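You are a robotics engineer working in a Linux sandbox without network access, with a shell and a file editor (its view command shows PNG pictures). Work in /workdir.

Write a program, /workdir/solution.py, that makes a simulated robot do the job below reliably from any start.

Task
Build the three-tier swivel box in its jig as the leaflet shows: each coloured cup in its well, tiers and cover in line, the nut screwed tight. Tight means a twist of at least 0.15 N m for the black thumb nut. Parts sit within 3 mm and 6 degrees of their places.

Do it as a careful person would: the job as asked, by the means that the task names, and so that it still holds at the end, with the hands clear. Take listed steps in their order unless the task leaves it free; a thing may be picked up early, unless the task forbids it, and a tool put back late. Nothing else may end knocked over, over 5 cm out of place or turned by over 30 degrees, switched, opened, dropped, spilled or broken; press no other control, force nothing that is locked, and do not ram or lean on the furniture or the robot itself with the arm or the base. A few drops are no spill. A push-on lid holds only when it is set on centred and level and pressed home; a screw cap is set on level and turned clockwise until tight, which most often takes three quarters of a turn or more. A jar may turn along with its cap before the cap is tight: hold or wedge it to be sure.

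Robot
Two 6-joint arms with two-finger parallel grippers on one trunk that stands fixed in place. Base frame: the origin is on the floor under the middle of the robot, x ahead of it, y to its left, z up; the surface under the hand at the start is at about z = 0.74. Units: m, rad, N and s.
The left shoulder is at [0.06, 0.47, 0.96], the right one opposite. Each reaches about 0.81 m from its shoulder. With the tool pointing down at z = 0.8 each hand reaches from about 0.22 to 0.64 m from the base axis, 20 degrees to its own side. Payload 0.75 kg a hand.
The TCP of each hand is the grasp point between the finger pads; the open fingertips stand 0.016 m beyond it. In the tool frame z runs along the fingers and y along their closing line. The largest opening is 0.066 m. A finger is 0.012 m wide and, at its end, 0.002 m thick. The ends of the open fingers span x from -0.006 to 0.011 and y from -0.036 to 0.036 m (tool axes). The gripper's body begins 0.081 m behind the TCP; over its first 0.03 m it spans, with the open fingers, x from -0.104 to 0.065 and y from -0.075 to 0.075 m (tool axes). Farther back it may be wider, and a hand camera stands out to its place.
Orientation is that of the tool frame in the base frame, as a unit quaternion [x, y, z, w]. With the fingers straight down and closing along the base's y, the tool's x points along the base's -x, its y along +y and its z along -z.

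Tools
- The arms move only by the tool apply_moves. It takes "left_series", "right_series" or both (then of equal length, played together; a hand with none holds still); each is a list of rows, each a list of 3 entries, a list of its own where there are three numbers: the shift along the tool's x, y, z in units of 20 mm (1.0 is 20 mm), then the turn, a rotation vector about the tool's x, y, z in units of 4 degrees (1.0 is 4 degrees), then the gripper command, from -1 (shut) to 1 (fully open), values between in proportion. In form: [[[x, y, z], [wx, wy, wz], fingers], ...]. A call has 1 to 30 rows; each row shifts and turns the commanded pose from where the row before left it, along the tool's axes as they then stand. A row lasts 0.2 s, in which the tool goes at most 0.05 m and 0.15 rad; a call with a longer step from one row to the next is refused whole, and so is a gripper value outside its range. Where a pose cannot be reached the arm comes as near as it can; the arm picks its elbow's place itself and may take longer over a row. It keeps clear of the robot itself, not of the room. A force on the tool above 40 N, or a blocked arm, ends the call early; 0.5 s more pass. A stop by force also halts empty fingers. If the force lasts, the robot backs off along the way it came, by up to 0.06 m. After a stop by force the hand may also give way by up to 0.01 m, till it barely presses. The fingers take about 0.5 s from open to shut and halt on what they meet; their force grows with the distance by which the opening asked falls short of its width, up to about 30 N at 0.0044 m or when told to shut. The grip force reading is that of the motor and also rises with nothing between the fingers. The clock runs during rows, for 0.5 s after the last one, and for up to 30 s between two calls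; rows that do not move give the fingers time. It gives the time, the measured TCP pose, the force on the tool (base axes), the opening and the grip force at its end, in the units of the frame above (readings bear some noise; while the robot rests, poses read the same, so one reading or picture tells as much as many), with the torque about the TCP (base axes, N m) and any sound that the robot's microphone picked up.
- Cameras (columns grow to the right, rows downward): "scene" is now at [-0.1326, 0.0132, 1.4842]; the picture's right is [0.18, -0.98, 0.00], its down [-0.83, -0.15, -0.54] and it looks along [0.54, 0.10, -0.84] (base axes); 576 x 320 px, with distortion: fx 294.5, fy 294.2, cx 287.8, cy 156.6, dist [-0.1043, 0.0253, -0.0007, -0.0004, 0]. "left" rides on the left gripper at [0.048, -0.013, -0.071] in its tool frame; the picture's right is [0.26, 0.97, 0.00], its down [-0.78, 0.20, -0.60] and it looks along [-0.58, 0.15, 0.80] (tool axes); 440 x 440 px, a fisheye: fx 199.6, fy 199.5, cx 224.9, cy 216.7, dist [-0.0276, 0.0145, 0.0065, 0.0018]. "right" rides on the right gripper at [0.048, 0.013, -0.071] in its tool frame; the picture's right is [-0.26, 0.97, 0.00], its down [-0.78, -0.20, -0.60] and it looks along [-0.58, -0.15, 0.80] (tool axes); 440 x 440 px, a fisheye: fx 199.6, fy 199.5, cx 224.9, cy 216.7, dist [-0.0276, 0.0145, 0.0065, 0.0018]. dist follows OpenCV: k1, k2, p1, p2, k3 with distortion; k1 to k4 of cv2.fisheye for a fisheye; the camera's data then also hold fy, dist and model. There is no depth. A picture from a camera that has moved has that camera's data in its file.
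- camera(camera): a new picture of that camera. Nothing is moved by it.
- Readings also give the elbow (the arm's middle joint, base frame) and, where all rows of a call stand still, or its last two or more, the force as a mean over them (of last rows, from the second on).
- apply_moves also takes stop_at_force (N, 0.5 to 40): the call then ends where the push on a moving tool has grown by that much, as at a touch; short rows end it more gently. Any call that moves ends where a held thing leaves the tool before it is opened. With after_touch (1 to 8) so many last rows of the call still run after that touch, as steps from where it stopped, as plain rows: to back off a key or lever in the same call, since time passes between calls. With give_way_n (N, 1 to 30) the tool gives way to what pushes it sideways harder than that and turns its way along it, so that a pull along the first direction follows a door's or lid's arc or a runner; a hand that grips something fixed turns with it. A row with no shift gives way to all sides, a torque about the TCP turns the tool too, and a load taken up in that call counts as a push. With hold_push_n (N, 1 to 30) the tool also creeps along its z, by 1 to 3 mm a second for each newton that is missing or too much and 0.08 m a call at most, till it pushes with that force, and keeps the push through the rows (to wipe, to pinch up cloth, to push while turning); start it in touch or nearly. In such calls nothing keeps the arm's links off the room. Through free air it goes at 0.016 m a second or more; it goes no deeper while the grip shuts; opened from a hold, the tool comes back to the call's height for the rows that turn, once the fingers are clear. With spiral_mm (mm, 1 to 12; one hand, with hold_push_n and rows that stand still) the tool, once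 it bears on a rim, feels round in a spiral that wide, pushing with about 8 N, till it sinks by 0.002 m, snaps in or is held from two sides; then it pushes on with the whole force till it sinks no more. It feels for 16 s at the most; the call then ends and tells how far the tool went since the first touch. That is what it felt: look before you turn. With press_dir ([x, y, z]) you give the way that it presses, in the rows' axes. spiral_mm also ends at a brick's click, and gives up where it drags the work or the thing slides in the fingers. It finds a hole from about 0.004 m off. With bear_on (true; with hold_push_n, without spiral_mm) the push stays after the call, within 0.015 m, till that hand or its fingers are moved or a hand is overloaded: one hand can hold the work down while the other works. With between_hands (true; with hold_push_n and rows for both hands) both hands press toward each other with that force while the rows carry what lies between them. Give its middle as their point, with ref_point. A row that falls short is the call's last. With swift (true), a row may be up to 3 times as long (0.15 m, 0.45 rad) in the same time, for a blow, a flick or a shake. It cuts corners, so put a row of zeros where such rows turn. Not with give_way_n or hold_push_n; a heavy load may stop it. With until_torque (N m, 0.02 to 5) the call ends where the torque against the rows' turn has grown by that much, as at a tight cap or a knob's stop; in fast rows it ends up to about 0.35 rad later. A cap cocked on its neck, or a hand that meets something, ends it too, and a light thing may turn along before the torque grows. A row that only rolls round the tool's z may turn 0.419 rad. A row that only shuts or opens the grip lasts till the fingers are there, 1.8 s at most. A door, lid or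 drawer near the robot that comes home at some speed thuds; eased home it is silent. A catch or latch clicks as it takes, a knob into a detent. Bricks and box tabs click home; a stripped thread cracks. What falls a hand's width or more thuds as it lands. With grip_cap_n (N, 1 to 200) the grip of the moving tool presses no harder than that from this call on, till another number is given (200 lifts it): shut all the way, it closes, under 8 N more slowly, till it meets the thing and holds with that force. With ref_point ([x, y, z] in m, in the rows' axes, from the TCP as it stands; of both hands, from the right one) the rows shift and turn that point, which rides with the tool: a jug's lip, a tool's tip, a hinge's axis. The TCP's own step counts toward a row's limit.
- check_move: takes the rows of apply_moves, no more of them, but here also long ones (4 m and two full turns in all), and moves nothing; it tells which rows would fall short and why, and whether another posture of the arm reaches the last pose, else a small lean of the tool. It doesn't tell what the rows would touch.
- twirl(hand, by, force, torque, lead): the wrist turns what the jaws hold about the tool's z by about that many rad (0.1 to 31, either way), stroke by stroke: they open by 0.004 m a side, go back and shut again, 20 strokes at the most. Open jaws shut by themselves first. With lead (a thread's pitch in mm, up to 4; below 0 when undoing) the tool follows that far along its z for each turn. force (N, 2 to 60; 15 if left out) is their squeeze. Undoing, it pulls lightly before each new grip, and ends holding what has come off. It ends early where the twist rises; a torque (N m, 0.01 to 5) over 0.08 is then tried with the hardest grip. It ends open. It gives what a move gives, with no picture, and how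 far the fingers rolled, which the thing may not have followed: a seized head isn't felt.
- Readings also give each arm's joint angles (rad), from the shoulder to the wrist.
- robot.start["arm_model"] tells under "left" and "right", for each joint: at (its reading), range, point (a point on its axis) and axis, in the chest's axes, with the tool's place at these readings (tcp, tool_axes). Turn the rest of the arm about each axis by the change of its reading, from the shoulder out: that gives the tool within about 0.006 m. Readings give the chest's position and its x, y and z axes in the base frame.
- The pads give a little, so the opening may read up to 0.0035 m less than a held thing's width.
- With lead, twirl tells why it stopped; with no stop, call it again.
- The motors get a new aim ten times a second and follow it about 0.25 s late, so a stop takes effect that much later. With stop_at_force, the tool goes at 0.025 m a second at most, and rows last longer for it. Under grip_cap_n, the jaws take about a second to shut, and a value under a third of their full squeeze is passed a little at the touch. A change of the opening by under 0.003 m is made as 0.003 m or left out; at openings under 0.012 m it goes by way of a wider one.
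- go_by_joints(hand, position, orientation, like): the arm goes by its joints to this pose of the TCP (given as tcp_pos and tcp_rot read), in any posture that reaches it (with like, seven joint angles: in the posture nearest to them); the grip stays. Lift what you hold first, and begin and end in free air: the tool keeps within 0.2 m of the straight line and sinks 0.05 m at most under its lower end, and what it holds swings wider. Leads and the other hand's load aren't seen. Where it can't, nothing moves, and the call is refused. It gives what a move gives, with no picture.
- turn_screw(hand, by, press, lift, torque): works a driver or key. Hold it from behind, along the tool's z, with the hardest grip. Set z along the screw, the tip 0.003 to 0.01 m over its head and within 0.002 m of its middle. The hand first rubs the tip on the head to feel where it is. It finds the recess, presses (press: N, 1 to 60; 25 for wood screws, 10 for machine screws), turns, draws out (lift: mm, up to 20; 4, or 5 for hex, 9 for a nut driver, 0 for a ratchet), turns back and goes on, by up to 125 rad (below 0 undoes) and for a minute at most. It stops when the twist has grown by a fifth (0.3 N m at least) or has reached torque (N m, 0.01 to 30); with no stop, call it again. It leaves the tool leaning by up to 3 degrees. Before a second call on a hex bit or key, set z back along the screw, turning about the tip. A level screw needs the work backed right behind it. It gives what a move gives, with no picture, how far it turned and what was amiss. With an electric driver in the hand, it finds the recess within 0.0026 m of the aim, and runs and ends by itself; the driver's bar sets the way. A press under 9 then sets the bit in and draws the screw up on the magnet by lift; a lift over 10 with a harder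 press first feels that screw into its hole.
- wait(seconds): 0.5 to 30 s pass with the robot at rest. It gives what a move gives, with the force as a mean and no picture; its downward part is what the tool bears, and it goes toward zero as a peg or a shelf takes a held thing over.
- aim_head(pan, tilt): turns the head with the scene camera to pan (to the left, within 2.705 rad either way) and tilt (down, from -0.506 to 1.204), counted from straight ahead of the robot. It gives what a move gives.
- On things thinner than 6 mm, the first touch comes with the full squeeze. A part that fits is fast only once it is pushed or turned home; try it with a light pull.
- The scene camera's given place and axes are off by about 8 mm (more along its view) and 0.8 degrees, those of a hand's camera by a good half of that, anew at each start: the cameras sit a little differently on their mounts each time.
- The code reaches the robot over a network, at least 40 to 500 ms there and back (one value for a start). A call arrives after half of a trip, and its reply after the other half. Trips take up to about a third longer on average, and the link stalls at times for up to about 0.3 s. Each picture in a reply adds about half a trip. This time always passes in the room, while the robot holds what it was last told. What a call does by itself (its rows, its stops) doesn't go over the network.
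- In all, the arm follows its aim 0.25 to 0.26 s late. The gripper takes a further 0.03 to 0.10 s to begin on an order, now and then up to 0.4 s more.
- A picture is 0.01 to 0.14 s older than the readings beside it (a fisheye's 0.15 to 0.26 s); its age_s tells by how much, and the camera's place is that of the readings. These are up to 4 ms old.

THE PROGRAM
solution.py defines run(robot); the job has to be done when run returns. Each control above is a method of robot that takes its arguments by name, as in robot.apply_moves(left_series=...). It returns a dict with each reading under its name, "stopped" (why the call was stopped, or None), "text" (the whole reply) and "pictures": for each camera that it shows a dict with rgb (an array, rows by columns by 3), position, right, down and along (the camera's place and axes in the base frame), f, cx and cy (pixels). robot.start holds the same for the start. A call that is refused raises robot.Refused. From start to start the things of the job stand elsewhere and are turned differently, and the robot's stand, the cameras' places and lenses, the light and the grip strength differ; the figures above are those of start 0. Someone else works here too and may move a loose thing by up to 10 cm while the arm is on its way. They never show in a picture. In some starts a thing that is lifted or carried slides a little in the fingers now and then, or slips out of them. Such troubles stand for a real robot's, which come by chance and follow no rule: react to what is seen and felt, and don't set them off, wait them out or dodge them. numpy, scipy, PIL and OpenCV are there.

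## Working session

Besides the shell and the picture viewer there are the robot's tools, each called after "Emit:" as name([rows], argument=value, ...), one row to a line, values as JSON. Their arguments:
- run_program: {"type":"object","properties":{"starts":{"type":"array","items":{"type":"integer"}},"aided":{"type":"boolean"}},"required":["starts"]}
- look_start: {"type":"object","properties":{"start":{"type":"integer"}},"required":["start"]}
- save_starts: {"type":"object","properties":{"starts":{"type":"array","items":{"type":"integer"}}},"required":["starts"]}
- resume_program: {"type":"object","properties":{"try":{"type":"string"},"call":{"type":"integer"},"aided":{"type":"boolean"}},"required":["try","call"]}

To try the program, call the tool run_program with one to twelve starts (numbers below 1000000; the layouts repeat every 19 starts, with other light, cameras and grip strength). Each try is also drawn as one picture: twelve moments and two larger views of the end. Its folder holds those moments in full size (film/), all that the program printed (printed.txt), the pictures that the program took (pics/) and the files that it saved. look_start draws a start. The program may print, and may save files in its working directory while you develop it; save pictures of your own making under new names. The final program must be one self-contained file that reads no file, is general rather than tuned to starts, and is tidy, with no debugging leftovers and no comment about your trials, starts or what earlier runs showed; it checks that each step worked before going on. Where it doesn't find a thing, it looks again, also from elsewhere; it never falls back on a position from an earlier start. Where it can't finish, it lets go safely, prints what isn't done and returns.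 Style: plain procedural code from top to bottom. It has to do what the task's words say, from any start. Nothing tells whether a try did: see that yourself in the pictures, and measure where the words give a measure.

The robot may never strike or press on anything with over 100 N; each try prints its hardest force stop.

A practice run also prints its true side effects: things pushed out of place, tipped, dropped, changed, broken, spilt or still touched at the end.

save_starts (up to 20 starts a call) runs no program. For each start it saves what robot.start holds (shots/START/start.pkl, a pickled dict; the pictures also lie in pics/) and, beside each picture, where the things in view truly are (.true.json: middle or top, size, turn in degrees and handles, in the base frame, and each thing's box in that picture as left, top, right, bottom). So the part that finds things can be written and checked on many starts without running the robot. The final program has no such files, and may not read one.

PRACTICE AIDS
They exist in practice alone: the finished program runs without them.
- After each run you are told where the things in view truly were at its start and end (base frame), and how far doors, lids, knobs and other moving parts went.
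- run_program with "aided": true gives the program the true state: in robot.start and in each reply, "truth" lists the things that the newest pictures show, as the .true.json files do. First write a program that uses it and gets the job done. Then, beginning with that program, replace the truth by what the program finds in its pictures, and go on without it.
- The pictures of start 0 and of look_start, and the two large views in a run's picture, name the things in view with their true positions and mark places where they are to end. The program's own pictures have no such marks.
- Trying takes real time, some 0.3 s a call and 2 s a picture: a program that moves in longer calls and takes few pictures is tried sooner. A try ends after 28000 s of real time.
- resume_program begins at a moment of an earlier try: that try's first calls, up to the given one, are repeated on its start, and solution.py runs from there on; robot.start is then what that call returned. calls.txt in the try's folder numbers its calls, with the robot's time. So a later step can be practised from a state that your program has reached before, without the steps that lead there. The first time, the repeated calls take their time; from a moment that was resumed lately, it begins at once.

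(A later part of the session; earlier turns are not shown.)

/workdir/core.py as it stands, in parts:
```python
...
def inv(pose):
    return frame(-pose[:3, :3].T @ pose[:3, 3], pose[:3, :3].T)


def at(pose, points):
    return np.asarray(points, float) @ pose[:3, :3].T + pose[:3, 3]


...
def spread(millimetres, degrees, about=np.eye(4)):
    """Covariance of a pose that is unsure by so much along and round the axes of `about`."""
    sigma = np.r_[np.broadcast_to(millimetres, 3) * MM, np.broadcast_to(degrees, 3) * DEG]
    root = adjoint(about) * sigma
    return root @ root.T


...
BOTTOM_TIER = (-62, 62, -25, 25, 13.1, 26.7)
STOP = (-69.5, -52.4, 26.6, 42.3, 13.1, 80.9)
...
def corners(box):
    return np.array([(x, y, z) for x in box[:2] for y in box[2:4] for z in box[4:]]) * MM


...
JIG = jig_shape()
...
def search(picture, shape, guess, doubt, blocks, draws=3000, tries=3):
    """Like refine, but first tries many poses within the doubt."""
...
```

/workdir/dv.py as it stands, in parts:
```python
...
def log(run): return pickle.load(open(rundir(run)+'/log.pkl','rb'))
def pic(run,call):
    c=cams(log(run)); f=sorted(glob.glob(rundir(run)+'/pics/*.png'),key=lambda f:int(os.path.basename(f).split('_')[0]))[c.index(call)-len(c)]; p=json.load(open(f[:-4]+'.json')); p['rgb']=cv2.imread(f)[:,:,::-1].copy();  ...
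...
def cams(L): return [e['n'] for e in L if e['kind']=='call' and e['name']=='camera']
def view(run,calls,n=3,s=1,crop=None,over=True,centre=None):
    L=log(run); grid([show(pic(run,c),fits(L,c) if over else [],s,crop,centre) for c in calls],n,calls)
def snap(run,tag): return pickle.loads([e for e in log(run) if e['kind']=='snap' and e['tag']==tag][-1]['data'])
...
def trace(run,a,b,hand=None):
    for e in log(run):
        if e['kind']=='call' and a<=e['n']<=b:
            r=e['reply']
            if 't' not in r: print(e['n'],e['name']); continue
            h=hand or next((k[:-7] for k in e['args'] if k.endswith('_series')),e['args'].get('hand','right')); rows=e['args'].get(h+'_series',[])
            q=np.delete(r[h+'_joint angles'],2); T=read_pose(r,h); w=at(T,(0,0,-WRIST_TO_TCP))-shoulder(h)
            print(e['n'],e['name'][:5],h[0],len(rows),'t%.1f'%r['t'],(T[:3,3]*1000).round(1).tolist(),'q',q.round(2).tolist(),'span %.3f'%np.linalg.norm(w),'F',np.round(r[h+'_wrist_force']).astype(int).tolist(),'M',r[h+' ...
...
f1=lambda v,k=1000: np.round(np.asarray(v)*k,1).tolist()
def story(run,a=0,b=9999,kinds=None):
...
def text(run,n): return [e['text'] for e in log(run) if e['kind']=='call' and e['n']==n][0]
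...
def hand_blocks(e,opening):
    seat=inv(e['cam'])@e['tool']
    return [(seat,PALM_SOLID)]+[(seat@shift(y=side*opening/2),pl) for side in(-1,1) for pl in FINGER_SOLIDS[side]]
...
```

Emit:
run_program(starts=[255,265,257,251,258,259,252,249,256,264], aided=true)

```text
start 255: the program ran to its end; ended at 639 s after 415 calls; force stops 7, the hardest at 40 N; side effects: none; picture: runs/022_start255/film.png
truly, at the start (base frame, m): pale tier middle [0.564, 0.27, 0.751], turned -32.0 degrees; dark tier middle [0.573, -0.174, 0.751], turned 108.0 degrees; swivel cover middle [0.396, -0.34, 0.746], turned 64.0 degrees; little lacquered cup middle [0.389, 0.155, 0.748], turned 15.0 degrees; little lacquered cup middle [0.388, -0.057, 0.748], turned 6.0 degrees; little lacquered cup middle [0.441, -0.177, 0.748], turned -91.0 degrees; little lacquered cup middle [0.418, 0.084, 0.748], turned -173.0 degrees; little lacquered cup middle [0.408, 0.232, 0.748], turned -87.0 degrees; little lacquered cup middle [0.519, 0.129, 0.748], turned 106.0 degrees; black thumb nut middle [0.356, -0.159, 0.752], turned -3.0 degrees; bottom tier middle [0.5, -0.02, 0.793], turned -90.0 degrees
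truly, at the end (base frame, m): pale tier middle [0.498, -0.02, 0.778], turned -87.0 degrees; dark tier middle [0.497, -0.02, 0.801], turned -85.0 degrees; swivel cover middle [0.497, -0.02, 0.819], turned -85.0 degrees; little lacquered cup middle [0.494, 0.016, 0.802], turned -29.0 degrees; little lacquered cup middle [0.498, -0.03, 0.802], turned 134.0 degrees; black thumb nut middle [0.356, -0.159, 0.752], turned -3.0 degrees; stepped roof middle [0.4, -0.64, 0.769], turned -90.0 degrees; grooved post middle [0.55, -0.512, 0.797], turned -90.0 degrees; grooved post middle [0.55, -0.578, 0.797], turned 0.0 degrees; grooved post middle [0.55, -0.642, 0.797], turned -90.0 degrees
truly, parts that move: door lever turns from 0 (shut) to 40 (open) degrees: -0 at the start, -0 to -0 on the way, -0 at the end
!! 120 stopped in row 2 (left hand): the force on the tool passed its limit a []
!! 121 stopped in row 2 (left hand): the force on the tool passed its limit a []
!! 122 stopped in row 2 (left hand): the force on the tool passed its limit a []
!! 124 stopped in row 1 (left hand): the force on the tool passed its limit a []
!! 140 stopped in row 2 (left hand): the force on the tool passed its limit a []
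!! 157 stopped in row 2 (left hand): the force on the tool passed its limit a []
!! 161 stopped in row 1 (left hand): the force on the tool passed its limit a []
Not done: collar, nut, tightening the nut - the collar is out of reach
calls 415 t 638.5 cpu 70

start 265: the program ran to its end; ended at 945 s after 512 calls; force stops 0; side effects: none; picture: runs/022_start265/film.png
truly, at the start (base frame, m): pale tier middle [0.483, -0.011, 0.751], turned -90.0 degrees; dark tier middle [0.546, -0.325, 0.751], turned -92.0 degrees; swivel cover middle [0.318, -0.294, 0.746], turned 171.0 degrees; little lacquered cup middle [0.317, -0.088, 0.748], turned 171.0 degrees; little lacquered cup middle [0.254, 0.029, 0.748], turned -100.0 degrees; little lacquered cup middle [0.425, 0.319, 0.748], turned -124.0 degrees; little lacquered cup middle [0.307, 0.21, 0.748], turned 29.0 degrees; little lacquered cup middle [0.233, -0.046, 0.748], turned -126.0 degrees; little lacquered cup middle [0.4, 0.154, 0.748], turned -16.0 degrees; brass collar middle [0.392, -0.187, 0.744], turned 153.0 degrees; black thumb nut middle [0.33, 0.145, 0.752], turned -58.0 degrees; bottom tier middle [0.4, -0.02, 0.793], turned -90.0 degrees; leaflet middle [0.63, 0.006, 0.873], turned -88.0 degrees
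truly, at the end (base frame, m): pale tier middle [0.4, -0.02, 0.778], turned -91.0 degrees; dark tier middle [0.4, -0.02, 0.801], turned -91.0 degrees; swivel cover middle [0.4, -0.02, 0.819], turned -90.0 degrees; brass collar middle [0.399, -0.07, 0.829], turned 109.0 degrees; black thumb nut middle [0.4, -0.07, 0.845], turned -72.0 degrees; grooved post middle [0.45, -0.512, 0.797], turned -90.0 degrees; grooved post middle [0.45, -0.578, 0.797], turned 0.0 degrees; stepped roof middle [0.3, -0.64, 0.769], turned -90.0 degrees; grooved post middle [0.45, -0.642, 0.797], turned -90.0 degrees; post holder middle [0.45, -0.61, 0.75], turned -90.0 degrees; grooved post middle [0.45, -0.707, 0.797], turned 180.0 degrees; door lever middle [0.665, 0.611, 1.021], turned to -0.0 degrees (shut 0.0, open 40.0)
truly, parts that move: door lever turns from 0 (shut) to 40 (open) degrees: -0 at the start, -0 to -0 on the way, -0 at the end
The box is built and the nut is tight.
calls 512 t 944.5 cpu 70

start 257: the program ran to its end; ended at 855 s after 473 calls; force stops 0; side effects: none; picture: runs/022_start257/film.png
truly, at the start (base frame, m): pale tier middle [0.432, 0.149, 0.751], turned -100.0 degrees; dark tier middle [0.552, -0.271, 0.751], turned -83.0 degrees; swivel cover middle [0.37, -0.322, 0.746], turned 91.0 degrees; little lacquered cup middle [0.351, 0.273, 0.748], turned 35.0 degrees; little lacquered cup middle [0.342, 0.135, 0.748], turned -106.0 degrees; little lacquered cup middle [0.377, 0.035, 0.748], turned 124.0 degrees; little lacquered cup middle [0.568, -0.136, 0.748], turned -52.0 degrees; little lacquered cup middle [0.579, 0.116, 0.748], turned 89.0 degrees; little lacquered cup middle [0.488, 0.3, 0.748], turned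 -118.0 degrees; brass collar middle [0.479, -0.229, 0.744], turned 84.0 degrees; black thumb nut middle [0.64, -0.312, 0.752], turned -177.0 degrees; bottom tier middle [0.5, -0.07, 0.793], turned -90.0 degrees
truly, at the end (base frame, m): pale tier middle [0.5, -0.07, 0.778], turned -90.0 degrees; dark tier middle [0.5, -0.07, 0.801], turned -90.0 degrees; swivel cover middle [0.499, -0.07, 0.819], turned -89.0 degrees; little lacquered cup middle [0.499, -0.034, 0.802], turned 76.0 degrees; little lacquered cup middle [0.5, -0.08, 0.802], turned -83.0 degrees; brass collar middle [0.5, -0.12, 0.829], turned 84.0 degrees; black thumb nut middle [0.5, -0.12, 0.845], turned 166.0 degrees; grooved post middle [0.55, -0.562, 0.797], turned -90.0 degrees; stepped roof middle [0.4, -0.69, 0.769], turned -90.0 degrees
truly, parts that move: door lever turns from 0 (shut) to 40 (open) degrees: -0 at the start, -0 to -0 on the way, -0 at the end
The box is built and the nut is tight.
calls 473 t 854.8 cpu 60

start 251: the program ran to its end; ended at 1042 s after 525 calls; force stops 0; side effects: none; picture: runs/022_start251/film.png
truly, at the start (base frame, m): pale tier middle [0.518, 0.229, 0.751], turned -88.0 degrees; dark tier middle [0.632, -0.188, 0.751], turned -110.0 degrees; swivel cover middle [0.528, -0.234, 0.746], turned 100.0 degrees; little lacquered cup middle [0.461, -0.008, 0.748], turned 9.0 degrees; little lacquered cup middle [0.357, 0.113, 0.748], turned 172.0 degrees; little lacquered cup middle [0.722, 0.327, 0.748], turned 132.0 degrees; little lacquered cup middle [0.42, 0.24, 0.748], turned -52.0 degrees; little lacquered cup middle [0.436, 0.067, 0.748], turned -145.0 degrees; little lacquered cup middle [0.402, 0.185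, 0.748], turned 93.0 degrees; brass collar middle [0.644, 0.115, 0.744], turned 153.0 degrees; black thumb nut middle [0.411, -0.173, 0.752], turned 179.0 degrees; bottom tier middle [0.55, 0.03, 0.793], turned -90.0 degrees
truly, at the end (base frame, m): pale tier middle [0.547, 0.029, 0.778], turned -86.0 degrees; dark tier middle [0.549, 0.03, 0.801], turned -88.0 degrees; swivel cover middle [0.452, 0.017, 0.746], turned -103.0 degrees; little lacquered cup middle [0.548, 0.067, 0.802], turned -101.0 degrees; little lacquered cup middle [0.549, 0.021, 0.802], turned 149.0 degrees; brass collar middle [0.644, 0.115, 0.744], turned 153.0 degrees; black thumb nut middle [0.395, -0.217, 0.752], turned -166.0 degrees
truly, parts that move: door lever turns from 0 (shut) to 40 (open) degrees: -0 at the start, -0 to -0 on the way, -0 at the end
Not done: cover, collar, nut, tightening the nut - the cover was lost too often
calls 525 t 1041.4 cpu 121

start 258: the program ran to its end; ended at 1002 s after 602 calls; force stops 0; side effects: none; picture: runs/022_start258/film.png
truly, at the start (base frame, m): pale tier middle [0.316, 0.007, 0.751], turned -5.0 degrees; dark tier middle [0.392, -0.141, 0.751], turned 60.0 degrees; swivel cover middle [0.419, -0.344, 0.746], turned 119.0 degrees; little lacquered cup middle [0.387, 0.262, 0.748], turned 27.0 degrees; little lacquered cup middle [0.427, 0.169, 0.748], turned -146.0 degrees; little lacquered cup middle [0.59, 0.256, 0.748], turned -97.0 degrees; little lacquered cup middle [0.528, 0.155, 0.748], turned 124.0 degrees; little lacquered cup middle [0.297, -0.13, 0.748], turned 140.0 degrees; little lacquered cup middle [0.277, 0.221, 0.748], turned -12.0 degrees; brass collar middle [0.475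, -0.171, 0.744], turned -152.0 degrees; black thumb nut middle [0.515, -0.242, 0.752], turned 25.0 degrees; bottom tier middle [0.45, 0.03, 0.793], turned -90.0 degrees; leaflet middle [0.693, -0.031, 0.873], turned -92.0 degrees; grooved post middle [0.5, -0.462, 0.797], turned -90.0 degrees; grooved post middle [0.5, -0.528, 0.797], turned 0.0 degrees
truly, at the end (base frame, m): pale tier middle [0.45, 0.03, 0.778], turned -91.0 degrees; dark tier middle [0.45, 0.03, 0.801], turned -91.0 degrees; swivel cover middle [0.45, 0.029, 0.819], turned -91.0 degrees; brass collar middle [0.45, -0.02, 0.829], turned -136.0 degrees; black thumb nut middle [0.449, -0.02, 0.845], turned 5.0 degrees; stepped roof middle [0.35, -0.59, 0.769], turned -90.0 degrees; grooved post middle [0.5, -0.462, 0.797], turned -90.0 degrees; grooved post middle [0.5, -0.528, 0.797], turned 0.0 degrees; grooved post middle [0.5, -0.592, 0.797], turned -90.0 degrees; post holder middle [0.5, -0.56, 0.75], turned -90.0 degrees
The box is built and the nut is tight.
calls 602 t 1002.3 cpu 71

start 259: the program ran to its end; ended at 1564 s after 751 calls; force stops 3, the hardest at 40 N; side effects: none; picture: runs/022_start259/film.png
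truly, at the start (base frame, m): pale tier middle [0.562, 0.159, 0.751], turned -142.0 degrees; dark tier middle [0.414, -0.105, 0.751], turned 2.0 degrees; swivel cover middle [0.59, -0.266, 0.746], turned 1.0 degrees; little lacquered cup middle [0.393, -0.006, 0.748], turned 64.0 degrees; little lacquered cup middle [0.348, 0.209, 0.748], turned -102.0 degrees; little lacquered cup middle [0.681, 0.258, 0.748], turned 67.0 degrees; little lacquered cup middle [0.639, -0.076, 0.748], turned -129.0 degrees; little lacquered cup middle [0.477, 0.353, 0.748], turned 21.0 degrees; little lacquered cup middle [0.556, 0.334, 0.748], turned -91.0 degrees; brass collar middle [0.437, -0.176, 0.744], turned -147.0 degrees; black thumb nut middle [0.367, 0.083, 0.752], turned 112.0 degrees; bottom tier middle [0.55, -0.02, 0.793], turned -90.0 degrees
truly, at the end (base frame, m): pale tier middle [0.55, -0.019, 0.778], turned -90.0 degrees; dark tier middle [0.55, -0.019, 0.801], turned -90.0 degrees; swivel cover middle [0.549, -0.019, 0.819], turned -90.0 degrees; brass collar middle [0.55, -0.07, 0.829], turned -142.0 degrees; black thumb nut middle [0.55, -0.07, 0.845], turned 32.0 degrees; stepped roof middle [0.45, -0.64, 0.769], turned -90.0 degrees; grooved post middle [0.6, -0.512, 0.797], turned -90.0 degrees
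truly, parts that move: door lever turns from 0 (shut) to 40 (open) degrees: -0 at the start, -0 to -0 on the way, -0 at the end
!! 199 stopped in row 5 (right hand): the held thing left the tool; the comma []
!! 651 stopped in row 3 (right hand): the force on the tool passed its limit  []
!! 714 stopped in row 6 (right hand): the force on the tool passed its limit  []
!! 725 stopped in row 6 (right hand): the force on the tool passed its limit  []
Not done: tightening the nut - the nut is not felt and seen to be tight
calls 751 t 1563.6 cpu 72

start 252: the program ran to its end; ended at 1125 s after 607 calls; force stops 0; side effects: none; picture: runs/022_start252/film.png
truly, at the start (base frame, m): pale tier middle [0.578, 0.077, 0.751], turned -135.0 degrees; dark tier middle [0.681, -0.395, 0.751], turned -139.0 degrees; swivel cover middle [0.59, -0.273, 0.746], turned -9.0 degrees; little lacquered cup middle [0.622, 0.206, 0.748], turned 92.0 degrees; little lacquered cup middle [0.461, 0.089, 0.748], turned -151.0 degrees; little lacquered cup middle [0.471, -0.196, 0.748], turned 170.0 degrees; little lacquered cup middle [0.338, 0.174, 0.748], turned 15.0 degrees; little lacquered cup middle [0.35, -0.001, 0.748], turned 22.0 degrees; little lacquered cup middle [0.463, -0.121, 0.748], turned -53.0 degrees; brass collar middle [0.342, -0.178, 0.744], turned -167.0 degrees; black thumb nut middle [0.447, -0.306, 0.752], turned -179.0 degrees; bottom tier middle [0.55, -0.12, 0.793], turned -90.0 degrees
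truly, at the end (base frame, m): pale tier middle [0.55, -0.12, 0.778], turned -91.0 degrees; dark tier middle [0.55, -0.12, 0.801], turned -90.0 degrees; swivel cover middle [0.55, -0.12, 0.819], turned -90.0 degrees; little lacquered cup middle [0.549, -0.084, 0.756], turned 37.0 degrees; little lacquered cup middle [0.549, -0.129, 0.756], turned -127.0 degrees; little lacquered cup middle [0.55, -0.084, 0.802], turned 3.0 degrees; little lacquered cup middle [0.549, -0.129, 0.802], turned -41.0 degrees; brass collar middle [0.55, -0.169, 0.829], turned -160.0 degrees; black thumb nut middle [0.549, -0.17, 0.845], turned 138.0 degrees
truly, parts that move: door lever turns from 0 (shut) to 40 (open) degrees: -0 at the start, -0 to -0 on the way, -0 at the end
Not done: tightening the nut - the nut is not felt and seen to be tight
calls 607 t 1124.8 cpu 71

start 249: the program ran to its end; ended at 1253 s after 690 calls; force stops 1, the hardest at 40 N; side effects: none; picture: runs/022_start249/film.png
truly, at the start (base frame, m): pale tier middle [0.567, 0.3, 0.751], turned 76.0 degrees; dark tier middle [0.582, -0.133, 0.751], turned -82.0 degrees; swivel cover middle [0.441, -0.267, 0.746], turned -92.0 degrees; little lacquered cup middle [0.405, 0.392, 0.748], turned 171.0 degrees; little lacquered cup middle [0.454, 0.334, 0.748], turned 153.0 degrees; little lacquered cup middle [0.329, 0.113, 0.748], turned -80.0 degrees; little lacquered cup middle [0.403, -0.07, 0.748], turned -57.0 degrees; little lacquered cup middle [0.422, 0.07, 0.748], turned -92.0 degrees; little lacquered cup middle [0.565, 0.168, 0.748], turned -112.0 degrees; brass collar middle [0.375, -0.003, 0.744], turned -82.0 degrees; black thumb nut middle [0.311, -0.317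, 0.752], turned -160.0 degrees; bottom tier middle [0.5, 0.03, 0.793], turned -90.0 degrees
truly, at the end (base frame, m): pale tier middle [0.5, 0.03, 0.778], turned -91.0 degrees; dark tier middle [0.5, 0.03, 0.801], turned -91.0 degrees; swivel cover middle [0.5, 0.03, 0.819], turned -91.0 degrees; brass collar middle [0.5, -0.02, 0.829], turned -130.0 degrees; black thumb nut middle [0.5, -0.019, 0.845], turned -147.0 degrees; stepped roof middle [0.4, -0.59, 0.769], turned -90.0 degrees; grooved post middle [0.55, -0.462, 0.797], turned -90.0 degrees; grooved post middle [0.55, -0.527, 0.797], turned 0.0 degrees; grooved post middle [0.55, -0.592, 0.797], turned -90.0 degrees; post holder middle [0.55, -0.56, 0.75], turned -90.0 degrees
truly, parts that move: door lever turns from 0 (shut) to 40 (open) degrees: -0 at the start, -0 to -0 on the way, -0 at the end
!! 205 stopped in row 9 (right hand): the held thing left the tool; the comma []
!! 660 stopped in row 5 (right hand): the force on the tool passed its limit  []
The box is built and the nut is tight.
calls 690 t 1253.3 cpu 73

start 256: the program ran to its end; ended at 972 s after 558 calls; force stops 0; side effects: none; picture: runs/022_start256/film.png
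truly, at the start (base frame, m): pale tier middle [0.379, 0.385, 0.751], turned 33.0 degrees; dark tier middle [0.548, -0.146, 0.751], turned 152.0 degrees; swivel cover middle [0.371, -0.163, 0.746], turned 150.0 degrees; little lacquered cup middle [0.387, 0.203, 0.748], turned 97.0 degrees; little lacquered cup middle [0.311, 0.004, 0.748], turned 159.0 degrees; little lacquered cup middle [0.587, 0.15, 0.748], turned -32.0 degrees; little lacquered cup middle [0.315, 0.134, 0.748], turned -161.0 degrees; little lacquered cup middle [0.59, 0.084, 0.748], turned -146.0 degrees; little lacquered cup middle [0.564, 0.23, 0.748], turned 75.0 degrees; brass collar middle [0.39, 0.066, 0.744], turned -85.0 degrees; black thumb nut middle [0.567, -0.27, 0.752], turned -72.0 degrees; bottom tier middle [0.5, 0.03, 0.793], turned -90.0 degrees; leaflet middle [0.742, 0.125, 0.873], turned -88.0 degrees
truly, at the end (base frame, m): pale tier middle [0.5, 0.03, 0.778], turned -90.0 degrees; dark tier middle [0.5, 0.031, 0.801], turned -90.0 degrees; swivel cover middle [0.5, 0.031, 0.819], turned -90.0 degrees; brass collar middle [0.501, -0.019, 0.829], turned -132.0 degrees; black thumb nut middle [0.5, -0.019, 0.845], turned -82.0 degrees; stepped roof middle [0.4, -0.59, 0.769], turned -90.0 degrees; grooved post middle [0.55, -0.462, 0.797], turned -90.0 degrees; grooved post middle [0.55, -0.527, 0.797], turned 0.0 degrees; grooved post middle [0.55, -0.592, 0.797], turned -90.0 degrees; post holder middle [0.55, -0.56, 0.75], turned -90.0 degrees; grooved post middle [0.55, -0.657, 0.797], turned -180.0 degrees
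The box is built and the nut is tight.
calls 558 t 971.5 cpu 68

start 264: the program ran to its end; ended at 1019 s after 549 calls; force stops 0; side effects: none; picture: runs/022_start264/film.png
truly, at the start (base frame, m): pale tier middle [0.548, 0.206, 0.751], turned 91.0 degrees; dark tier middle [0.487, -0.31, 0.751], turned -162.0 degrees; swivel cover middle [0.351, -0.188, 0.746], turned -3.0 degrees; little lacquered cup middle [0.314, 0.169, 0.748], turned 96.0 degrees; little lacquered cup middle [0.334, 0.286, 0.748], turned -134.0 degrees; little lacquered cup middle [0.368, -0.001, 0.748], turned -37.0 degrees; little lacquered cup middle [0.331, 0.079, 0.748], turned -101.0 degrees; little lacquered cup middle [0.341, -0.101, 0.748], turned 53.0 degrees; little lacquered cup middle [0.552, 0.054, 0.748], turned -59.0 degrees; brass collar middle [0.481, 0.073, 0.744], turned 171.0 degrees; black thumb nut middle [0.312, -0.279, 0.752], turned 19.0 degrees; bottom tier middle [0.5, -0.07, 0.793], turned -90.0 degrees; leaflet middle [0.726, -0.058, 0.873], turned -89.0 degrees
truly, at the end (base frame, m): pale tier middle [0.5, -0.07, 0.778], turned -91.0 degrees; dark tier middle [0.5, -0.071, 0.801], turned -91.0 degrees; swivel cover middle [0.5, -0.071, 0.819], turned -91.0 degrees; brass collar middle [0.5, -0.121, 0.829], turned 123.0 degrees; black thumb nut middle [0.499, -0.12, 0.845], turned -75.0 degrees; grooved post middle [0.55, -0.562, 0.797], turned -90.0 degrees; stepped roof middle [0.4, -0.69, 0.769], turned -90.0 degrees; grooved post middle [0.55, -0.628, 0.797], turned 0.0 degrees
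truly, parts that move: door lever turns from 0 (shut) to 40 (open) degrees: -0 at the start, -0 to -0 on the way, -0 at the end
The box is built and the nut is tight.
calls 549 t 1019.0 cpu 67
```

```bash
cd /workdir && python - <<'E'
from dv import *
story('022_start255',0,200)
trace('022_start255',114,126,'left')
print(text('022_start255',120)[:700])
job=snap('022_start255','surveyed'); print({n:(p['pose'][:2,3].round(3).tolist() if p['pose'] is not None else None) for n,p in job['parts'].items()}, job['jig'][:2,3])
E
```

```text
 missing []
38 red cup l  t-24 c1.5: p0.90/0.8,-0.1 p0.88/0.3,-0.0 p0.83/0.2,0.2 G[-1.4,1.2,-1.1] L@55[0.6,0.1,11.2] D[-0.5,-0.2,2.6] L@62[-0.3,0.7,8.2] D[-0.7,0.0,2.4] home0.82[0.0,-1.6,1.1]
66 yellow cup r  t-18 c1.3: p0.79/0.1,-0.8 p0.83/0.1,-0.6 p0.80/0.3,0.2 G[-2.2,-0.7,-0.5] SLID[-1.5,-0.3,3.1][0.1,2.2,0.0] L@84[-0.5,0.4,10.6] D[3.1,2.1,3.7] L@91[-0.1,0.4,7.8] D[2.8,1.7,3.6] L@97[-0.1,0.4,10.3] D[1.3,1.0,3.7] COCKED0.80[5.3,-3.5,7.1] D[2.3,1.6,4.1] home0.76[1.5,-1.2,1.1]
111 collar l STAGE t36 c9.9: p0.74/1.0,-0.1 p0.80/0.3,-0.1 p0.77/0.2,-0.1 G[0.4,-1.0,9.7] LOST
131 collar l STAGE t36 c15.6: p0.87/0.6,-0.1 p0.78/0.6,0.1 p0.79/0.3,-0.2 G[2.6,-0.7,11.3] LOST
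149 collar l STAGE t36 c15.5: p0.78/0.5,-0.1 p0.82/0.2,0.0 p0.84/0.2,-0.0 G[1.5,-0.4,10.5] LOST
162 pale tier l STAGE t0 c0.2: p0.10/12.0,0.2 LOST
169 pale tier l STAGE t15 c0.7: p0.74/1.2,0.1 p0.72/0.5,-0.6 p0.70/0.6,-0.0 G[0.2,0.1,0.7]
186 pale tier r  t18 c1.2: p0.88/1.8,-1.1 p0.88/0.6,0.0 p0.87/0.5,0.1 G[-0.2,0.5,1.9]
114 apply l 30 t224.0 [575.2, 24.8, 806.2] q [0.77, 1.03, 0.86, -0.31, 0.7, 0.58] span 0.573 F [4, -3, 4] M [0.27, 0.25, 0.11] w 0.0334 
115 apply l 2 t225.0 [574.8, 24.9, 804.6] q [0.77, 1.03, 0.86, -0.31, 0.7, 0.58] span 0.573 F [-2, 3, 4] M [0.15, 0.22, 0.09] w 0.0334 
116 camera
117 apply l 5 t226.8 [572.9, 26.6, 772.4] q [0.77, 1.08, 0.88, -0.34, 0.64, 0.62] span 0.571 F [1, 0, 5] M [0.3, 0.35, 0.13] w 0.0334 
118 camera
119 apply l 5 t228.6 [573.3, 24.6, 765.8] q [0.77, 1.09, 0.88, -0.35, 0.61, 0.63] span 0.571 F [-19, 18, 14] M [-0.12, -0.14, -0.05] w 0.0334 
120 apply l 2 t229.7 [573.2, 24.8, 765.6] q [0.77, 1.09, 0.87, -0.35, 0.62, 0.63] span 0.571 F [6, -9, 3] M [-0.22, -0.21, -0.02] w 0.0334 STOP
121 apply l 2 t231.2 [573.4, 25.1, 765.5] q [0.77, 1.09, 0.87, -0.35, 0.62, 0.64] span 0.572 F [5, -6, 4] M [-0.47, -0.37, -0.14] w 0.0334 STOP
122 apply l 2 t232.5 [573.2, 25.3, 765.4] q [0.77, 1.09, 0.87, -0.35, 0.63, 0.64] span 0.572 F [-9, 10, 3] M [-0.48, -0.28, -0.1] w 0.0334 STOP
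123 camera
124 apply l 1 t233.5 [576.4, 32.9, 765.1] q [0.76, 1.09, 0.88, -0.36, 0.64, 0.63] span 0.571 F [-10, 12, 4] M [-1.37, -0.52, -0.58] w 0.0118 STOP
125 apply l 1 t234.5 [576.4, 32.8, 765.2] q [0.76, 1.09, 0.88, -0.36, 0.64, 0.63] span 0.571 F [10, -11, 3] M [0.1, 0.13, 0.03] w 0.0328 
126 apply l 3 t235.8 [575.0, 33.2, 797.6] q [0.76, 1.03, 0.88, -0.32, 0.7, 0.58] span 0.571 F [11, -11, -8] M [-0.27, -0.26, -0.09] w 0.0328 
t: 229.7
left_tcp_pos: [0.5732, 0.0248, 0.7656]
left_tcp_rot: [0.173, 0.938, -0.072, 0.292]
left_wrist_force: [6.3, -9.0, 2.9]
left_ft_torque: [-0.22, -0.21, -0.02]
left_gripper_width: 0.0334
left_grip_force: 0.2
left_joint angles: [0.773, 1.093, 0.0, 0.874, -0.346, 0.62, 0.63]
left_elbow: [0.2701, 0.265, 1.0449]
right_tcp_pos: [0.2611, -0.4289, 1.0516]
right_tcp_rot: [0.022, 1.0, -0.002, 0.016]
right_wrist_force: [-1.8, -1.5, -2.6]
right_ft_torque: [0.13, -0.2, 0.02]
right_gripper_width: 0.0481
right_grip_force: 0.0
right_joint angles: [0.213, -0.531, 0.0, 2.094, -0.012, 1.55, 0.257]
right_elbow: [-0.038, -0.4911, 1.249]
left joints allow a turn about the tool's z of: [3.665, -2.443]
chest 
{'red cup': [0.375, 0.162], 'yellow cup': [0.374, -0.05], 'pale tier': [0.55, 0.276], 'green cup': [0.428, -0.169], 'orange cup': [0.405, 0.092], 'dark tier': [0.56, -0.167], 'blue cup': [0.395, 0.239], 'purple cup': [0.505, 0.136], 'cover': [0.382, -0.333], 'collar': [0.558, 0.022], 'nut': [0.341, -0.154]} [ 0.4862 -0.0129]
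```

```bash
cd /workdir && python - <<'E'
from dv import *
import io,contextlib,re
for r in sorted(glob.glob('runs/022*')):
    b=io.StringIO()
    with contextlib.redirect_stdout(b): story(r[5:],kinds=('leg','say','grasp','down'))
    for l in b.getvalue().split('\n'):
        if ' cup ' in l[:18] and 'STAGE' not in l and 'LOST' not in l:
            l=re.sub(r' c[\d.]+:','',l); l=re.sub(r'G\[[^,]*,[^,]*,([^\]]*)\]',r'G\1',l); l=re.sub(r'(home....)\[[^\]]*\]','',l); l=re.sub(r'(SLID\[[^\]]*\])\[[^\]]*\]',r'\1',l)
            print(r[-3:],' '.join(l.split()[3:]),end=' | ')
    print()
view('022_start255',[118,123],2,1)
E
```

```text
249 l t-12 G-3.4 SLID[-1.5,1.1,2.1] D[2.5,-3.5,4.8] D[1.2,-1.2,4.2] D[1.1,-1.2,3.7] | 249 l t18 G-0.4 SLID[-3.0,1.1,2.5] D[1.3,-3.2,3.3] D[1.9,-2.0,3.1] D[2.3,-0.8,3.4] | 249 l t18 G-0.3 D[1.3,0.5,0.9] | 249 l t24 G-1.1 D[3.1,-2.0,1.8] | 249 l t12 G-1.1 SLID[-2.7,1.3,2.8] D[2.3,-0.8,3.3] D[1.8,-2.8,3.7] D[2.7,-0.5,4.1] | 249 l t24 G-0.1 D[-1.2,0.0,0.6] | 
251 l t24 G1.4 D[0.2,0.2,-1.8] | 251 l t30 G0.9 D[-0.8,-0.0,-1.9] | 251 l t36 G0.3 D[0.0,0.8,-0.1] | 251 l t30 G0.5 D[0.5,0.8,-1.5] | 251 l t24 G1.0 D[1.1,-0.2,-1.4] | 251 l t30 G1.8 D[0.4,-0.7,-1.5] | 
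252 r t18 G1.0 D[-0.2,-0.0,0.1] | 252 r t36 G-0.1 D[1.4,2.1,0.8] | 252 r t18 G1.0 D[0.9,-1.3,-1.8] | 252 r t42 G-0.1 SLID[-0.6,-0.7,-2.3] D[-0.1,1.1,-0.8] | 252 r t18 G0.2 SLID[-3.2,-0.3,2.3] D[1.6,2.0,2.4] | 252 r t12 G-0.7 SLID[-2.9,-0.1,3.4] D[1.9,2.4,4.8] D[0.7,0.3,3.0] D[3.4,1.0,3.5] | 
255 l t-24 G-1.1 D[-0.5,-0.2,2.6] D[-0.7,0.0,2.4] | 255 r t-18 G-0.5 SLID[-1.5,-0.3,3.1] D[3.1,2.1,3.7] D[2.8,1.7,3.6] D[1.3,1.0,3.7] COCKED0.80[5.3,-3.5,7.1] D[2.3,1.6,4.1] | 255 r t24 G-0.8 D[2.5,1.4,0.9] | 255 r t30 G-0.1 D[4.0,0.8,1.4] | 255 l t24 G-0.5 D[0.9,0.4,1.7] | 255 l t30 G0.4 D[1.1,-1.9,0.4] | 
256 l t-12 G-2.5 D[0.5,0.5,1.7] | 256 l t18 G-1.0 D[0.1,-1.5,0.9] | 256 l t12 G-1.2 D[0.7,0.0,-1.1] | 256 l t18 G1.6 D[-0.8,0.7,-2.8] | 256 l t-24 G-0.9 D[2.1,-0.7,1.9] | 256 l t24 G0.1 D[0.7,-0.5,0.5] | 
257 l t36 G0.3 D[0.9,-1.9,0.8] | 257 r t36 G1.6 D[0.5,1.2,-1.0] | 257 r t18 G0.9 D[0.0,0.7,-1.0] | 257 r t-12 G-3.6 D[2.8,1.7,1.9] | 257 l t30 G-0.4 D[-0.3,-1.2,1.5] | 257 l t42 G1.2 D[-0.3,-0.2,-1.5] | 
258 l t6 G-2.0 D[2.3,-2.4,2.2] | 258 l t12 G-1.7 D[-0.2,1.0,1.3] | 258 l t6 G-2.2 D[0.5,-1.2,1.3] | 258 l t12 G1.0 D[0.2,-0.8,-1.6] | 258 l t24 G-4.1 D[2.6,-0.9,3.2] D[4.6,-4.4,5.0] D[1.1,-1.1,2.4] | 258 l t12 G-1.3 D[-0.5,0.4,1.9] | 
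259 l t36 G1.9 D[-0.3,-0.5,-1.8] | 259 l t36 G0.9 D[1.8,1.6,-1.9] | 259 l t30 G1.5 D[0.4,-1.3,-0.8] | 259 r t36 G0.4 D[0.6,1.7,0.6] | 259 l t30 G1.9 D[-1.6,-0.1,-1.3] | 259 l t36 G0.4 D[-0.6,-0.7,0.3] | 
264 r t36 G0.4 D[0.6,-0.1,-1.0] | 264 r t6 G0.4 SLID[-1.2,0.5,2.4] D[1.7,1.4,0.9] | 264 r t18 G1.9 D[0.5,0.1,-2.5] | 264 r t18 G1.3 D[1.4,-1.0,-1.7] | 264 r t18 G0.7 D[-0.3,-0.1,-1.4] | 264 l t42 G-2.4 D[3.0,-1.1,2.9] D[2.4,-0.9,3.3] D[0.7,-1.1,3.0] | 
265 r t12 G-0.1 D[-0.2,0.0,0.3] | 265 r t6 G0.9 D[-0.1,0.7,0.3] | 265 l t6 G-1.1 D[0.3,-0.1,-1.7] | 265 l t12 G0.6 D[0.0,-0.2,-1.1] | 265 r t12 G-1.7 SLID[-2.2,0.6,1.8] D[3.7,1.7,3.4] D[3.0,2.2,4.2] D[-0.5,2.4,2.5] | 265 l t12 G2.3 SLID[-2.6,-1.0,3.1] D[0.5,0.4,1.3] | 
```

View /workdir/v/a.png

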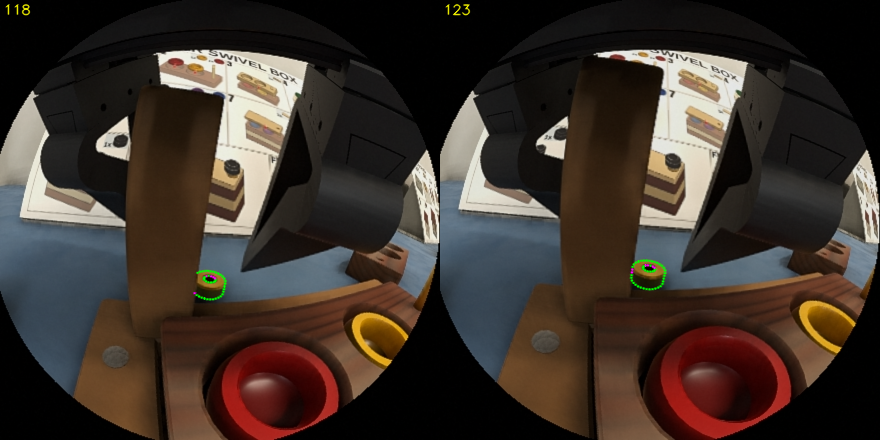

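```bash
cd /workdir && python - <<'E'
from dv import *
run='022_start255'; L=log(run); job=snap(run,'surveyed')
for call in (118,123):
    e=[e for e in L if e['kind']=='fit' and e['call']==call][0]
    T=e['tool']; print(call,f1(at(inv(T)@job['jig'],corners(STOP))[1::2]))
    p=pic(run,call); p['pose']=e['cam']
    f=search(p,JIG,inv(p['pose'])@job['jig'],spread(3,1),hand_blocks(e,0.033)); print(f['score'],f1(at(inv(T)@p['pose']@f['pose'],corners(STOP))[1::2]))
    print('bottom tier corners',f1(at(inv(T)@p['pose']@f['pose'],corners(BOTTOM_TIER))[1::2]))
leg=[e for e in L if e['kind']=='leg' and e['name']=='collar'][0]['leg']; T=leg['from']@leg['grasp']
print('goal',f1(at(inv(T)@job['jig'],corners(STOP))[1::2]))
for n in (140,157):
    c=[c for c in cams(L) if c>=n][0]; e=[e for e in L if e['kind']=='fit' and e['call']==c][0]; print(c,f1(at(inv(e['tool'])@job['jig'],corners(STOP))[1::2]))
E
```

```text
118 [[13.7, 12.0, -66.3], [2.2, 18.6, -57.9], [7.8, -3.5, -62.1], [-3.7, 3.1, -53.7]]
0.6654642563583629 [[14.2, 11.6, -67.4], [2.6, 18.2, -59.1], [8.4, -3.9, -63.2], [-3.2, 2.6, -54.9]]
bottom tier corners [[81.3, -16.8, -48.7], [44.3, 4.1, -22.3], [39.1, -129.4, -18.5], [2.2, -108.5, 7.9]]
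123 [[9.7, 13.1, -72.4], [-1.8, 19.6, -63.9], [4.0, -2.4, -68.2], [-7.5, 4.1, -59.7]]
0.711810154235191 [[10.5, 12.3, -73.7], [-1.1, 18.9, -65.4], [4.7, -3.2, -69.4], [-6.9, 3.4, -61.1]]
bottom tier corners [[77.7, -15.8, -55.2], [40.8, 5.2, -28.7], [35.9, -128.4, -24.2], [-1.0, -107.4, 2.3]]
goal [[4.3, 12.6, -79.7], [-7.2, 19.2, -71.3], [-1.5, -2.9, -75.5], [-13.0, 3.7, -67.1]]
141 [[12.2, 6.9, -72.5], [1.2, 14.7, -64.3], [5.4, -7.9, -67.4], [-5.5, -0.2, -59.2]]
159 [[10.5, 6.8, -72.4], [-0.4, 14.6, -64.2], [3.7, -8.1, -67.2], [-7.2, -0.2, -59.1]]
```

```bash
cd /workdir && cat t18.py; python - <<'E'
from dv import *
story('022_start251',200,530)
E
```

```text
from dv import *
def boxdist(P,box):
    lo=np.array(box[::2])*MM; hi=np.array(box[1::2])*MM
    d=np.maximum(lo-P,P-hi); return (np.linalg.norm(d.clip(0),axis=1)+d.max(1).clip(None,0)).min()
job=snap('020_start236','surveyed'); part=job['parts']['collar']; print(at(inv(job['jig']),part['pose'][:3,3]))
for level in (0,1,3):
  for roll in (0,-10,10,-20,20):
    R=[]
    for extra in (8,):
      pts=hand_cloud(0.017+extra*MM)
      for hand,arm in job['arms'].items():
        for yaw in range(0,360,5):
            for tilt in range(-54,60,6):
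                T=part['pose']@turn(2,yaw*DEG)@shift(z=0.003)@turn(0,roll*DEG)@shift(z=-0.003+abs(roll)*0.0002)@grasp_pose('collar',0,0,tilt*DEG)
                room=min(joint_room(arm,T),joint_room(arm,shift(z=.03)@T))
                if room<0.02: continue
                P=at(inv(job['jig'])@T,pts); B=[BOARD,BOTTOM_TIER[:5]+(LEVELS[level],),STOP,POST]
                d=[boxdist(P,b) for b in B]+[P[len(FINGER_CLOUD)*2:,2].min()]
                R.append((round(min(d)*1000,1),hand[0],round(yaw_of(T)/DEG),tilt,round(room,2),int(np.argmin(d))))
    print(level,roll,[tuple(x if isinstance(x,str) else float(x) for x in r) for r in sorted(R)[::-1][:3]])
 p0.89/0.2,-0.3 p0.88/0.2,0.0 G[0.7,-1.1,1.0] p0.72/0.8,0.0 L@216[0.9,-0.6,13.9] D[1.1,-0.2,-1.4] home0.89[0.3,0.3,1.1]
220 purple cup l  t30 c1.9: p0.90/0.7,-0.3 p0.89/0.4,0.1 p0.85/0.2,0.0 G[0.7,-1.2,1.8] p0.72/0.5,-0.5 L@237[-0.6,-0.1,6.9] D[0.4,-0.7,-1.5] home0.89[0.8,0.0,1.0]
241 cover r STAGE t0 c0.5: p0.90/2.9,0.5 p0.90/0.1,-0.5 p0.90/0.2,0.1 G[1.1,1.9,1.3]
258 cover r  t48 c5.4: p0.87/1.3,-0.6 p0.87/0.4,-0.3 p0.87/0.2,-0.2 G[0.0,-0.1,-0.2] SLID[-0.9,-0.2,18.4][0.8,21.1,-0.1] L@279[-66.7,18.4,-43.9] dip37.3/None seat0.30[-0.1,-0.3,-1.7],-17.1 LOST
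290 cover r  t48 c5.6: p0.83/0.1,0.2 p0.83/2.7,-1.8 p0.00/0.0,0.0 G[-1.1,-115.6,8.6] LOST
307 cover r  t48 c5.5: p0.89/2.1,-0.3 p0.09/0.8,-0.0 LOST
334 cover r  t48 c5.5: p0.00/0.0,0.0 LOST
361 cover r  t48 c5.5: p0.00/0.0,0.0 LOST
385 cover r  t48 c5.5: p0.00/0.0,0.0 LOST
412 cover r  t48 c5.5: p0.00/0.0,0.0 LOST
435 cover r  t48 c5.4: p0.82/4.9,1.6 p0.79/0.7,0.0 p0.71/3.3,-0.3 G[-327.7,18.8,303.1] LOST
458 cover r  t48 c5.4: p0.75/19.1,-2.1 p0.75/3.0,-1.2 p0.59/2.5,-1.3 G[-206.2,-46.1,423.9] LOST
478 cover r  t48 c5.4: p0.60/10.2,-1.3 p0.54/7.6,-1.8 p0.71/5.3,-0.6 G[-191.4,-94.0,206.4] LOST
517 cover r  t48 c5.5: p0.22/2.8,0.0 LOST
```

```bash
cd /workdir && python - <<'E'
from dv import *
for r in ('022_start259','022_start252','022_start249'):
    n=[e['n'] for e in log(r) if e['kind']=='leg' and e['name']=='nut'][-1]
    print(r); story(r,n,9999,kinds=('say','leg'))
E
```

```text
022_start259
 seat0.72[-0.2,-0.3,-0.4],101.6
357 nut r  t24 c1.8: dip1.4/[0.4,-0.5,-1.0] dip1.5/[-1.0,0.1,-1.2] dip1.6/[1.5,1.3,-1.3] dip1.7/[0.0,2.8,-1.4] dip1.5/[-0.5,0.5,-1.2] dip4.2/[-1.8,2.2,-3.8] seat0.73[-1.0,2.1,-1.5],131.3 
screw r t30 100 | 0.0 0.03 -0.05 | 0.3 -0.05 -0.02 | 0.6 0.04 0.15 | 0.8 -0.03 -0.01 | 1.1 0.03 0.17 | 1.4 -0.04 -0.01 | 1.7 0.02 0.16 | 1.9 0.01 -0.02 | 2.2 -0.03 -0.05 | 2.5 -0.02 0.07 | 2.8 -0.00 0.03 | 3.1 0.03 0.12 | 3.3 0.06 -0.07 | 3.6 0.02 0.08 | 3.9 -0.11 -0.07 | 4.2 -0.05 -0.06 | 4.4 0.02 0.12 | 4.7 -0.08 -0.02 | 5.0 0.00 -0.04 | 5.3 -0.10 -0.03 -0.07 seat0.64[0.7,2.1,0.8],89.7 line0.85[-0.1,0.1,0.6],-0.1 line0.89[0.2,1.0,-0.0],-0.3 line0.84[0.3,0.3,0.3],-0.0 
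screw r t30 100 | 5.6 0.02 -0.03 -0.01 0.10 0.00 | 5.8 -0.03 0.01 -0.04 0.03 0.16 | 6.1 0.24 0.11 0.07 0.25 0.19 | 6.4 0.14 0.17 0.18 0.21 0.11 | 6.7 0.25 0.18 0.08 0.15 0.02 | 6.9 0.19 0.20 0.21 | 7.2 0.25 0.24 0.02 0.12 0.09 | 7.4 0.20 0.31 0.01 0.05 0.09 | 7.7 0.17 0.14 0.06 0.00 0.12 | 8.0 0.14 0.17 -0.02 0.08 0.23 | 8.3 0.14 0.05 0.04 0.05 0.17 | 8.6 0.10 0.10 0.09 | 8.8 0.14 0.03 0.06 | 9.0 0.08 0.02 0.02 0.06 0.22 | 9.3 0.02 -0.03 0.01 0.13 0.27 seat0.75[0.5,2.4,-1.1],89.7
022_start252
 seat0.78[-0.1,1.1,-0.1],-178.5
332 nut r  t6 c0.4: dip5.2/[-0.7,2.5,-5.1] seat0.83[-0.5,1.5,-1.9],121.3 
screw r t6 175 | 0.0 0.03 0.04 0.05 | 0.5 0.01 0.00 -0.00 | 1.0 0.02 0.05 0.05 | 1.5 0.00 0.04 0.05 | 1.9 0.05 0.07 0.06 | 2.4 0.02 0.04 0.07 | 2.9 0.04 0.02 0.05 | 3.4 0.03 0.02 0.04 | 3.9 -0.02 0.01 0.01 | 4.4 0.03 -0.01 -0.01 | 4.9 0.02 -0.02 0.01 | 5.3 0.04 0.01 0.05 seat0.85[-0.5,0.9,-1.8],87.7 line0.65[0.9,-0.7,0.5],-0.6 line0.87[0.5,0.7,-0.0],-0.6 line0.76[0.6,-0.5,0.3],-0.6 
screw r t6 180 | 5.5 0.06 0.05 0.03 0.03 0.06 -0.01 0.05 0.07 0.11 | 6.0 0.16 0.22 0.11 0.14 0.16 0.17 0.27 0.17 0.17 | 6.5 0.11 0.10 0.16 0.17 0.16 0.18 0.19 0.09 0.05 | 7.0 0.10 0.15 0.14 0.21 0.19 0.15 0.18 0.06 0.14 | 7.5 0.19 0.15 0.18 0.19 0.18 0.12 0.10 0.13 0.16 | 8.0 0.19 0.18 0.28 0.15 0.13 0.05 0.08 0.15 0.21 | 8.5 0.20 0.26 0.20 0.09 0.12 0.10 0.14 0.17 0.26 | 9.0 0.30 0.20 0.19 0.07 0.07 0.14 0.18 0.19 0.21 seat0.85[1.2,0.1,-1.4],87.7
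022_start249
 seat0.73[-0.2,-0.0,0.6],121.8
363 nut r  t24 c2.0: dip0.5/[-3.4,1.0,-0.7] dip0.7/[1.3,2.1,-0.7] dip3.4/[-1.9,2.6,-3.5] seat0.78[-1.3,2.0,-1.4],131.4 
screw r t30 105 | 0.0 -0.01 0.02 | 0.3 0.06 0.11 | 0.6 0.16 -0.06 | 0.9 -0.07 0.05 | 1.2 -0.04 -0.10 | 1.5 -0.01 -0.10 | 1.7 0.06 0.06 | 2.0 0.00 -0.03 | 2.3 0.01 -0.01 | 2.6 -0.01 0.10 | 2.9 -0.06 0.03 | 3.2 0.02 0.04 | 3.5 0.06 -0.04 | 3.8 -0.11 0.04 | 4.1 0.02 0.03 | 4.4 -0.03 -0.12 | 4.7 -0.03 0.08 | 5.0 -0.05 -0.06 | 5.2 0.02 0.03 -0.02 seat0.80[1.4,2.5,-0.9],89.8 line0.76[0.8,-0.6,0.4],-0.4 line0.87[1.1,0.7,-0.3],-0.7 line0.78[0.9,-0.3,0.1],-0.5 
screw r t30 105 | 5.5 0.02 -0.00 0.05 0.06 0.05 0.03 | 5.8 0.07 0.06 0.09 0.03 0.17 0.11 | 6.1 0.33 0.20 0.05 0.08 0.16 0.11 | 6.4 0.11 0.04 0.04 0.19 0.26 0.16 | 6.7 0.07 0.06 0.15 0.18 0.26 0.23 | 7.0 0.23 0.12 0.09 0.01 | 7.3 0.11 0.12 0.09 0.20 0.29 0.24 | 7.6 0.13 0.12 0.11 0.24 0.27 0.32 seat0.78[0.5,2.3,-0.5],89.8 line0.78[0.2,-0.5,0.4],-0.5 line0.90[0.4,0.7,-0.2],-0.7 line0.82[0.3,-0.1,-0.3],-0.6
```

```bash
cd /workdir && cat t23.py; python - <<'E'
from dv import *
trace('022_start251',268,292,'right')
E
```

```text
from dv import *
for run in sys.argv[1:]:
    run=os.path.basename(glob.glob('runs/*start'+run)[-1]); L=log(run); n0=[e['n'] for e in L if e['kind']=='snap' and e['tag']=='tighten'][0]; o=run[-3:]+' grip%.0f'%max(e['reply'].get('right_grip_force',0) for e in L if e['kind']=='call')
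    for e in L:
        if e.get('n',0)<n0: continue
        if e['kind']=='say' and e['what'][0] in '|0-': o+=' '+e['what']
        if e['kind']=='call' and e['name']=='camera': o+=' <%s>'%[x[2] for x in truth_at(run,e['n'],'nut')]
    print(o)
268 camera
269 apply r 26 t528.8 [466.0, 11.0, 855.1] q [0.88, 0.67, 1.49, -0.3, 0.15, 0.39] span 0.483 F [-10, -12, 4] M [-0.39, 0.14, -0.07] w 0.0493 
270 camera
271 apply r 30 t536.5 [455.1, 45.6, 811.7] q [1.05, 0.88, 1.25, -1.02, 0.52, 1.44] span 0.524 F [6, 19, -8] M [-0.22, -0.07, -0.39] w 0.0493 
272 apply r 28 t543.0 [467.1, -2.4, 818.3] q [0.86, 0.72, 1.56, -0.9, 0.04, 0.96] span 0.471 F [5, 12, -12] M [-0.37, -0.06, -0.2] w 0.0493 
273 camera
274 apply r 5 t544.9 [466.5, -3.6, 817.8] q [0.86, 0.72, 1.56, -0.85, 0.04, 0.9] span 0.470 F [4, 3, -7] M [0.34, -0.13, 0.3] w 0.0493 
275 apply r 2 t546.1 [468.8, -5.9, 817.9] q [0.86, 0.72, 1.56, -0.89, 0.05, 0.89] span 0.470 F [0, 2, 0] M [0.23, 0.0, 0.12] w 0.0493 
276 apply r 2 t547.3 [470.7, -6.4, 818.7] q [0.86, 0.72, 1.56, -0.94, 0.04, 0.94] span 0.470 F [0, 6, -1] M [-0.29, -0.07, -0.26] w 0.0493 
277 apply r 2 t548.4 [470.1, -6.2, 818.3] q [0.86, 0.72, 1.56, -1.02, 0.03, 1.03] span 0.470 F [-1, 5, -1] M [-0.29, -0.03, -0.2] w 0.0493 
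278 apply r 2 t549.6 [469.7, -6.2, 817.9] q [0.86, 0.72, 1.56, -1.08, 0.03, 1.09] span 0.469 F [-1, 5, -2] M [-0.07, -0.08, -0.01] w 0.0493 
279 apply r 2 t550.6 [469.5, -6.2, 817.9] q [0.86, 0.72, 1.57, -1.13, 0.02, 1.14] span 0.469 F [-1, 5, 0] M [-0.24, -0.11, -0.19] w 0.0493 
280 apply r 30 t552.0 [468.9, -6.1, 817.3] q [0.86, 0.72, 1.57, -1.15, 0.02, 1.17] span 0.469 F [-2, 1, 2] M [0.1, -0.09, 0.19] w 0.0493 
281 apply r 30 t558.9 [496.3, -34.8, 831.8] q [0.7, 0.72, 1.4, -2.52, -0.44, 2.23] span 0.499 F [-15, -10, 3] M [0.01, -0.34, -0.16] w 0.0493 
282 apply r 14 t562.5 [493.9, -48.6, 826.9] q [0.66, 0.76, 1.31, -2.56, -0.67, 2.17] span 0.514 F [11, 11, 4] M [0.31, -0.49, -0.29] w 0.0493 
283 camera
284 apply r 1 t564.6 [492.0, -53.5, 823.7] q [0.65, 0.76, 1.32, -2.57, -0.68, 2.16] span 0.513 F [-2, 0, 3] M [0.03, -0.35, -0.16] w 0.066 
285 apply r 8 t567.0 [465.1, -83.9, 852.9] q [0.72, 0.5, 1.77, -2.35, -0.18, 2.21] span 0.427 F [11, 9, -9] M [0.12, -0.31, -0.23] w 0.066 
286 camera
287 apply r 1 t568.9 [464.7, -84.0, 853.0] q [0.72, 0.5, 1.77, -2.35, -0.18, 2.21] span 0.427 F [10, 8, -10] M [0.1, -0.28, -0.24] w 0.066 
288 apply r 5 t570.5 [458.1, -96.2, 850.4] q [0.74, 0.47, 1.87, -1.89, -0.05, 1.84] span 0.406 F [12, 8, -10] M [0.09, 0.25, 0.32] w 0.066 
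289 apply r 14 t571.8 [440.7, -81.9, 828.5] q [0.8, 0.52, 1.87, -1.77, 0.0, 1.82] span 0.407 F [1, -2, 3] M [0.13, 0.26, 0.32] w 0.066 
290 camera
291 apply r 1 t574.5 [440.4, -82.5, 827.5] q [0.8, 0.52, 1.87, -1.76, 0.0, 1.81] span 0.406 F [0, -2, 2] M [0.14, 0.22, 0.1] w 0.066 
292 apply r 12 t575.6 [440.2, -82.7, 827.2] q [0.8, 0.52, 1.87, -1.76, 0.0, 1.81] span 0.406 F [-2, -2, 2] M [0.11, 0.16, 0.08] w 0.066 
```

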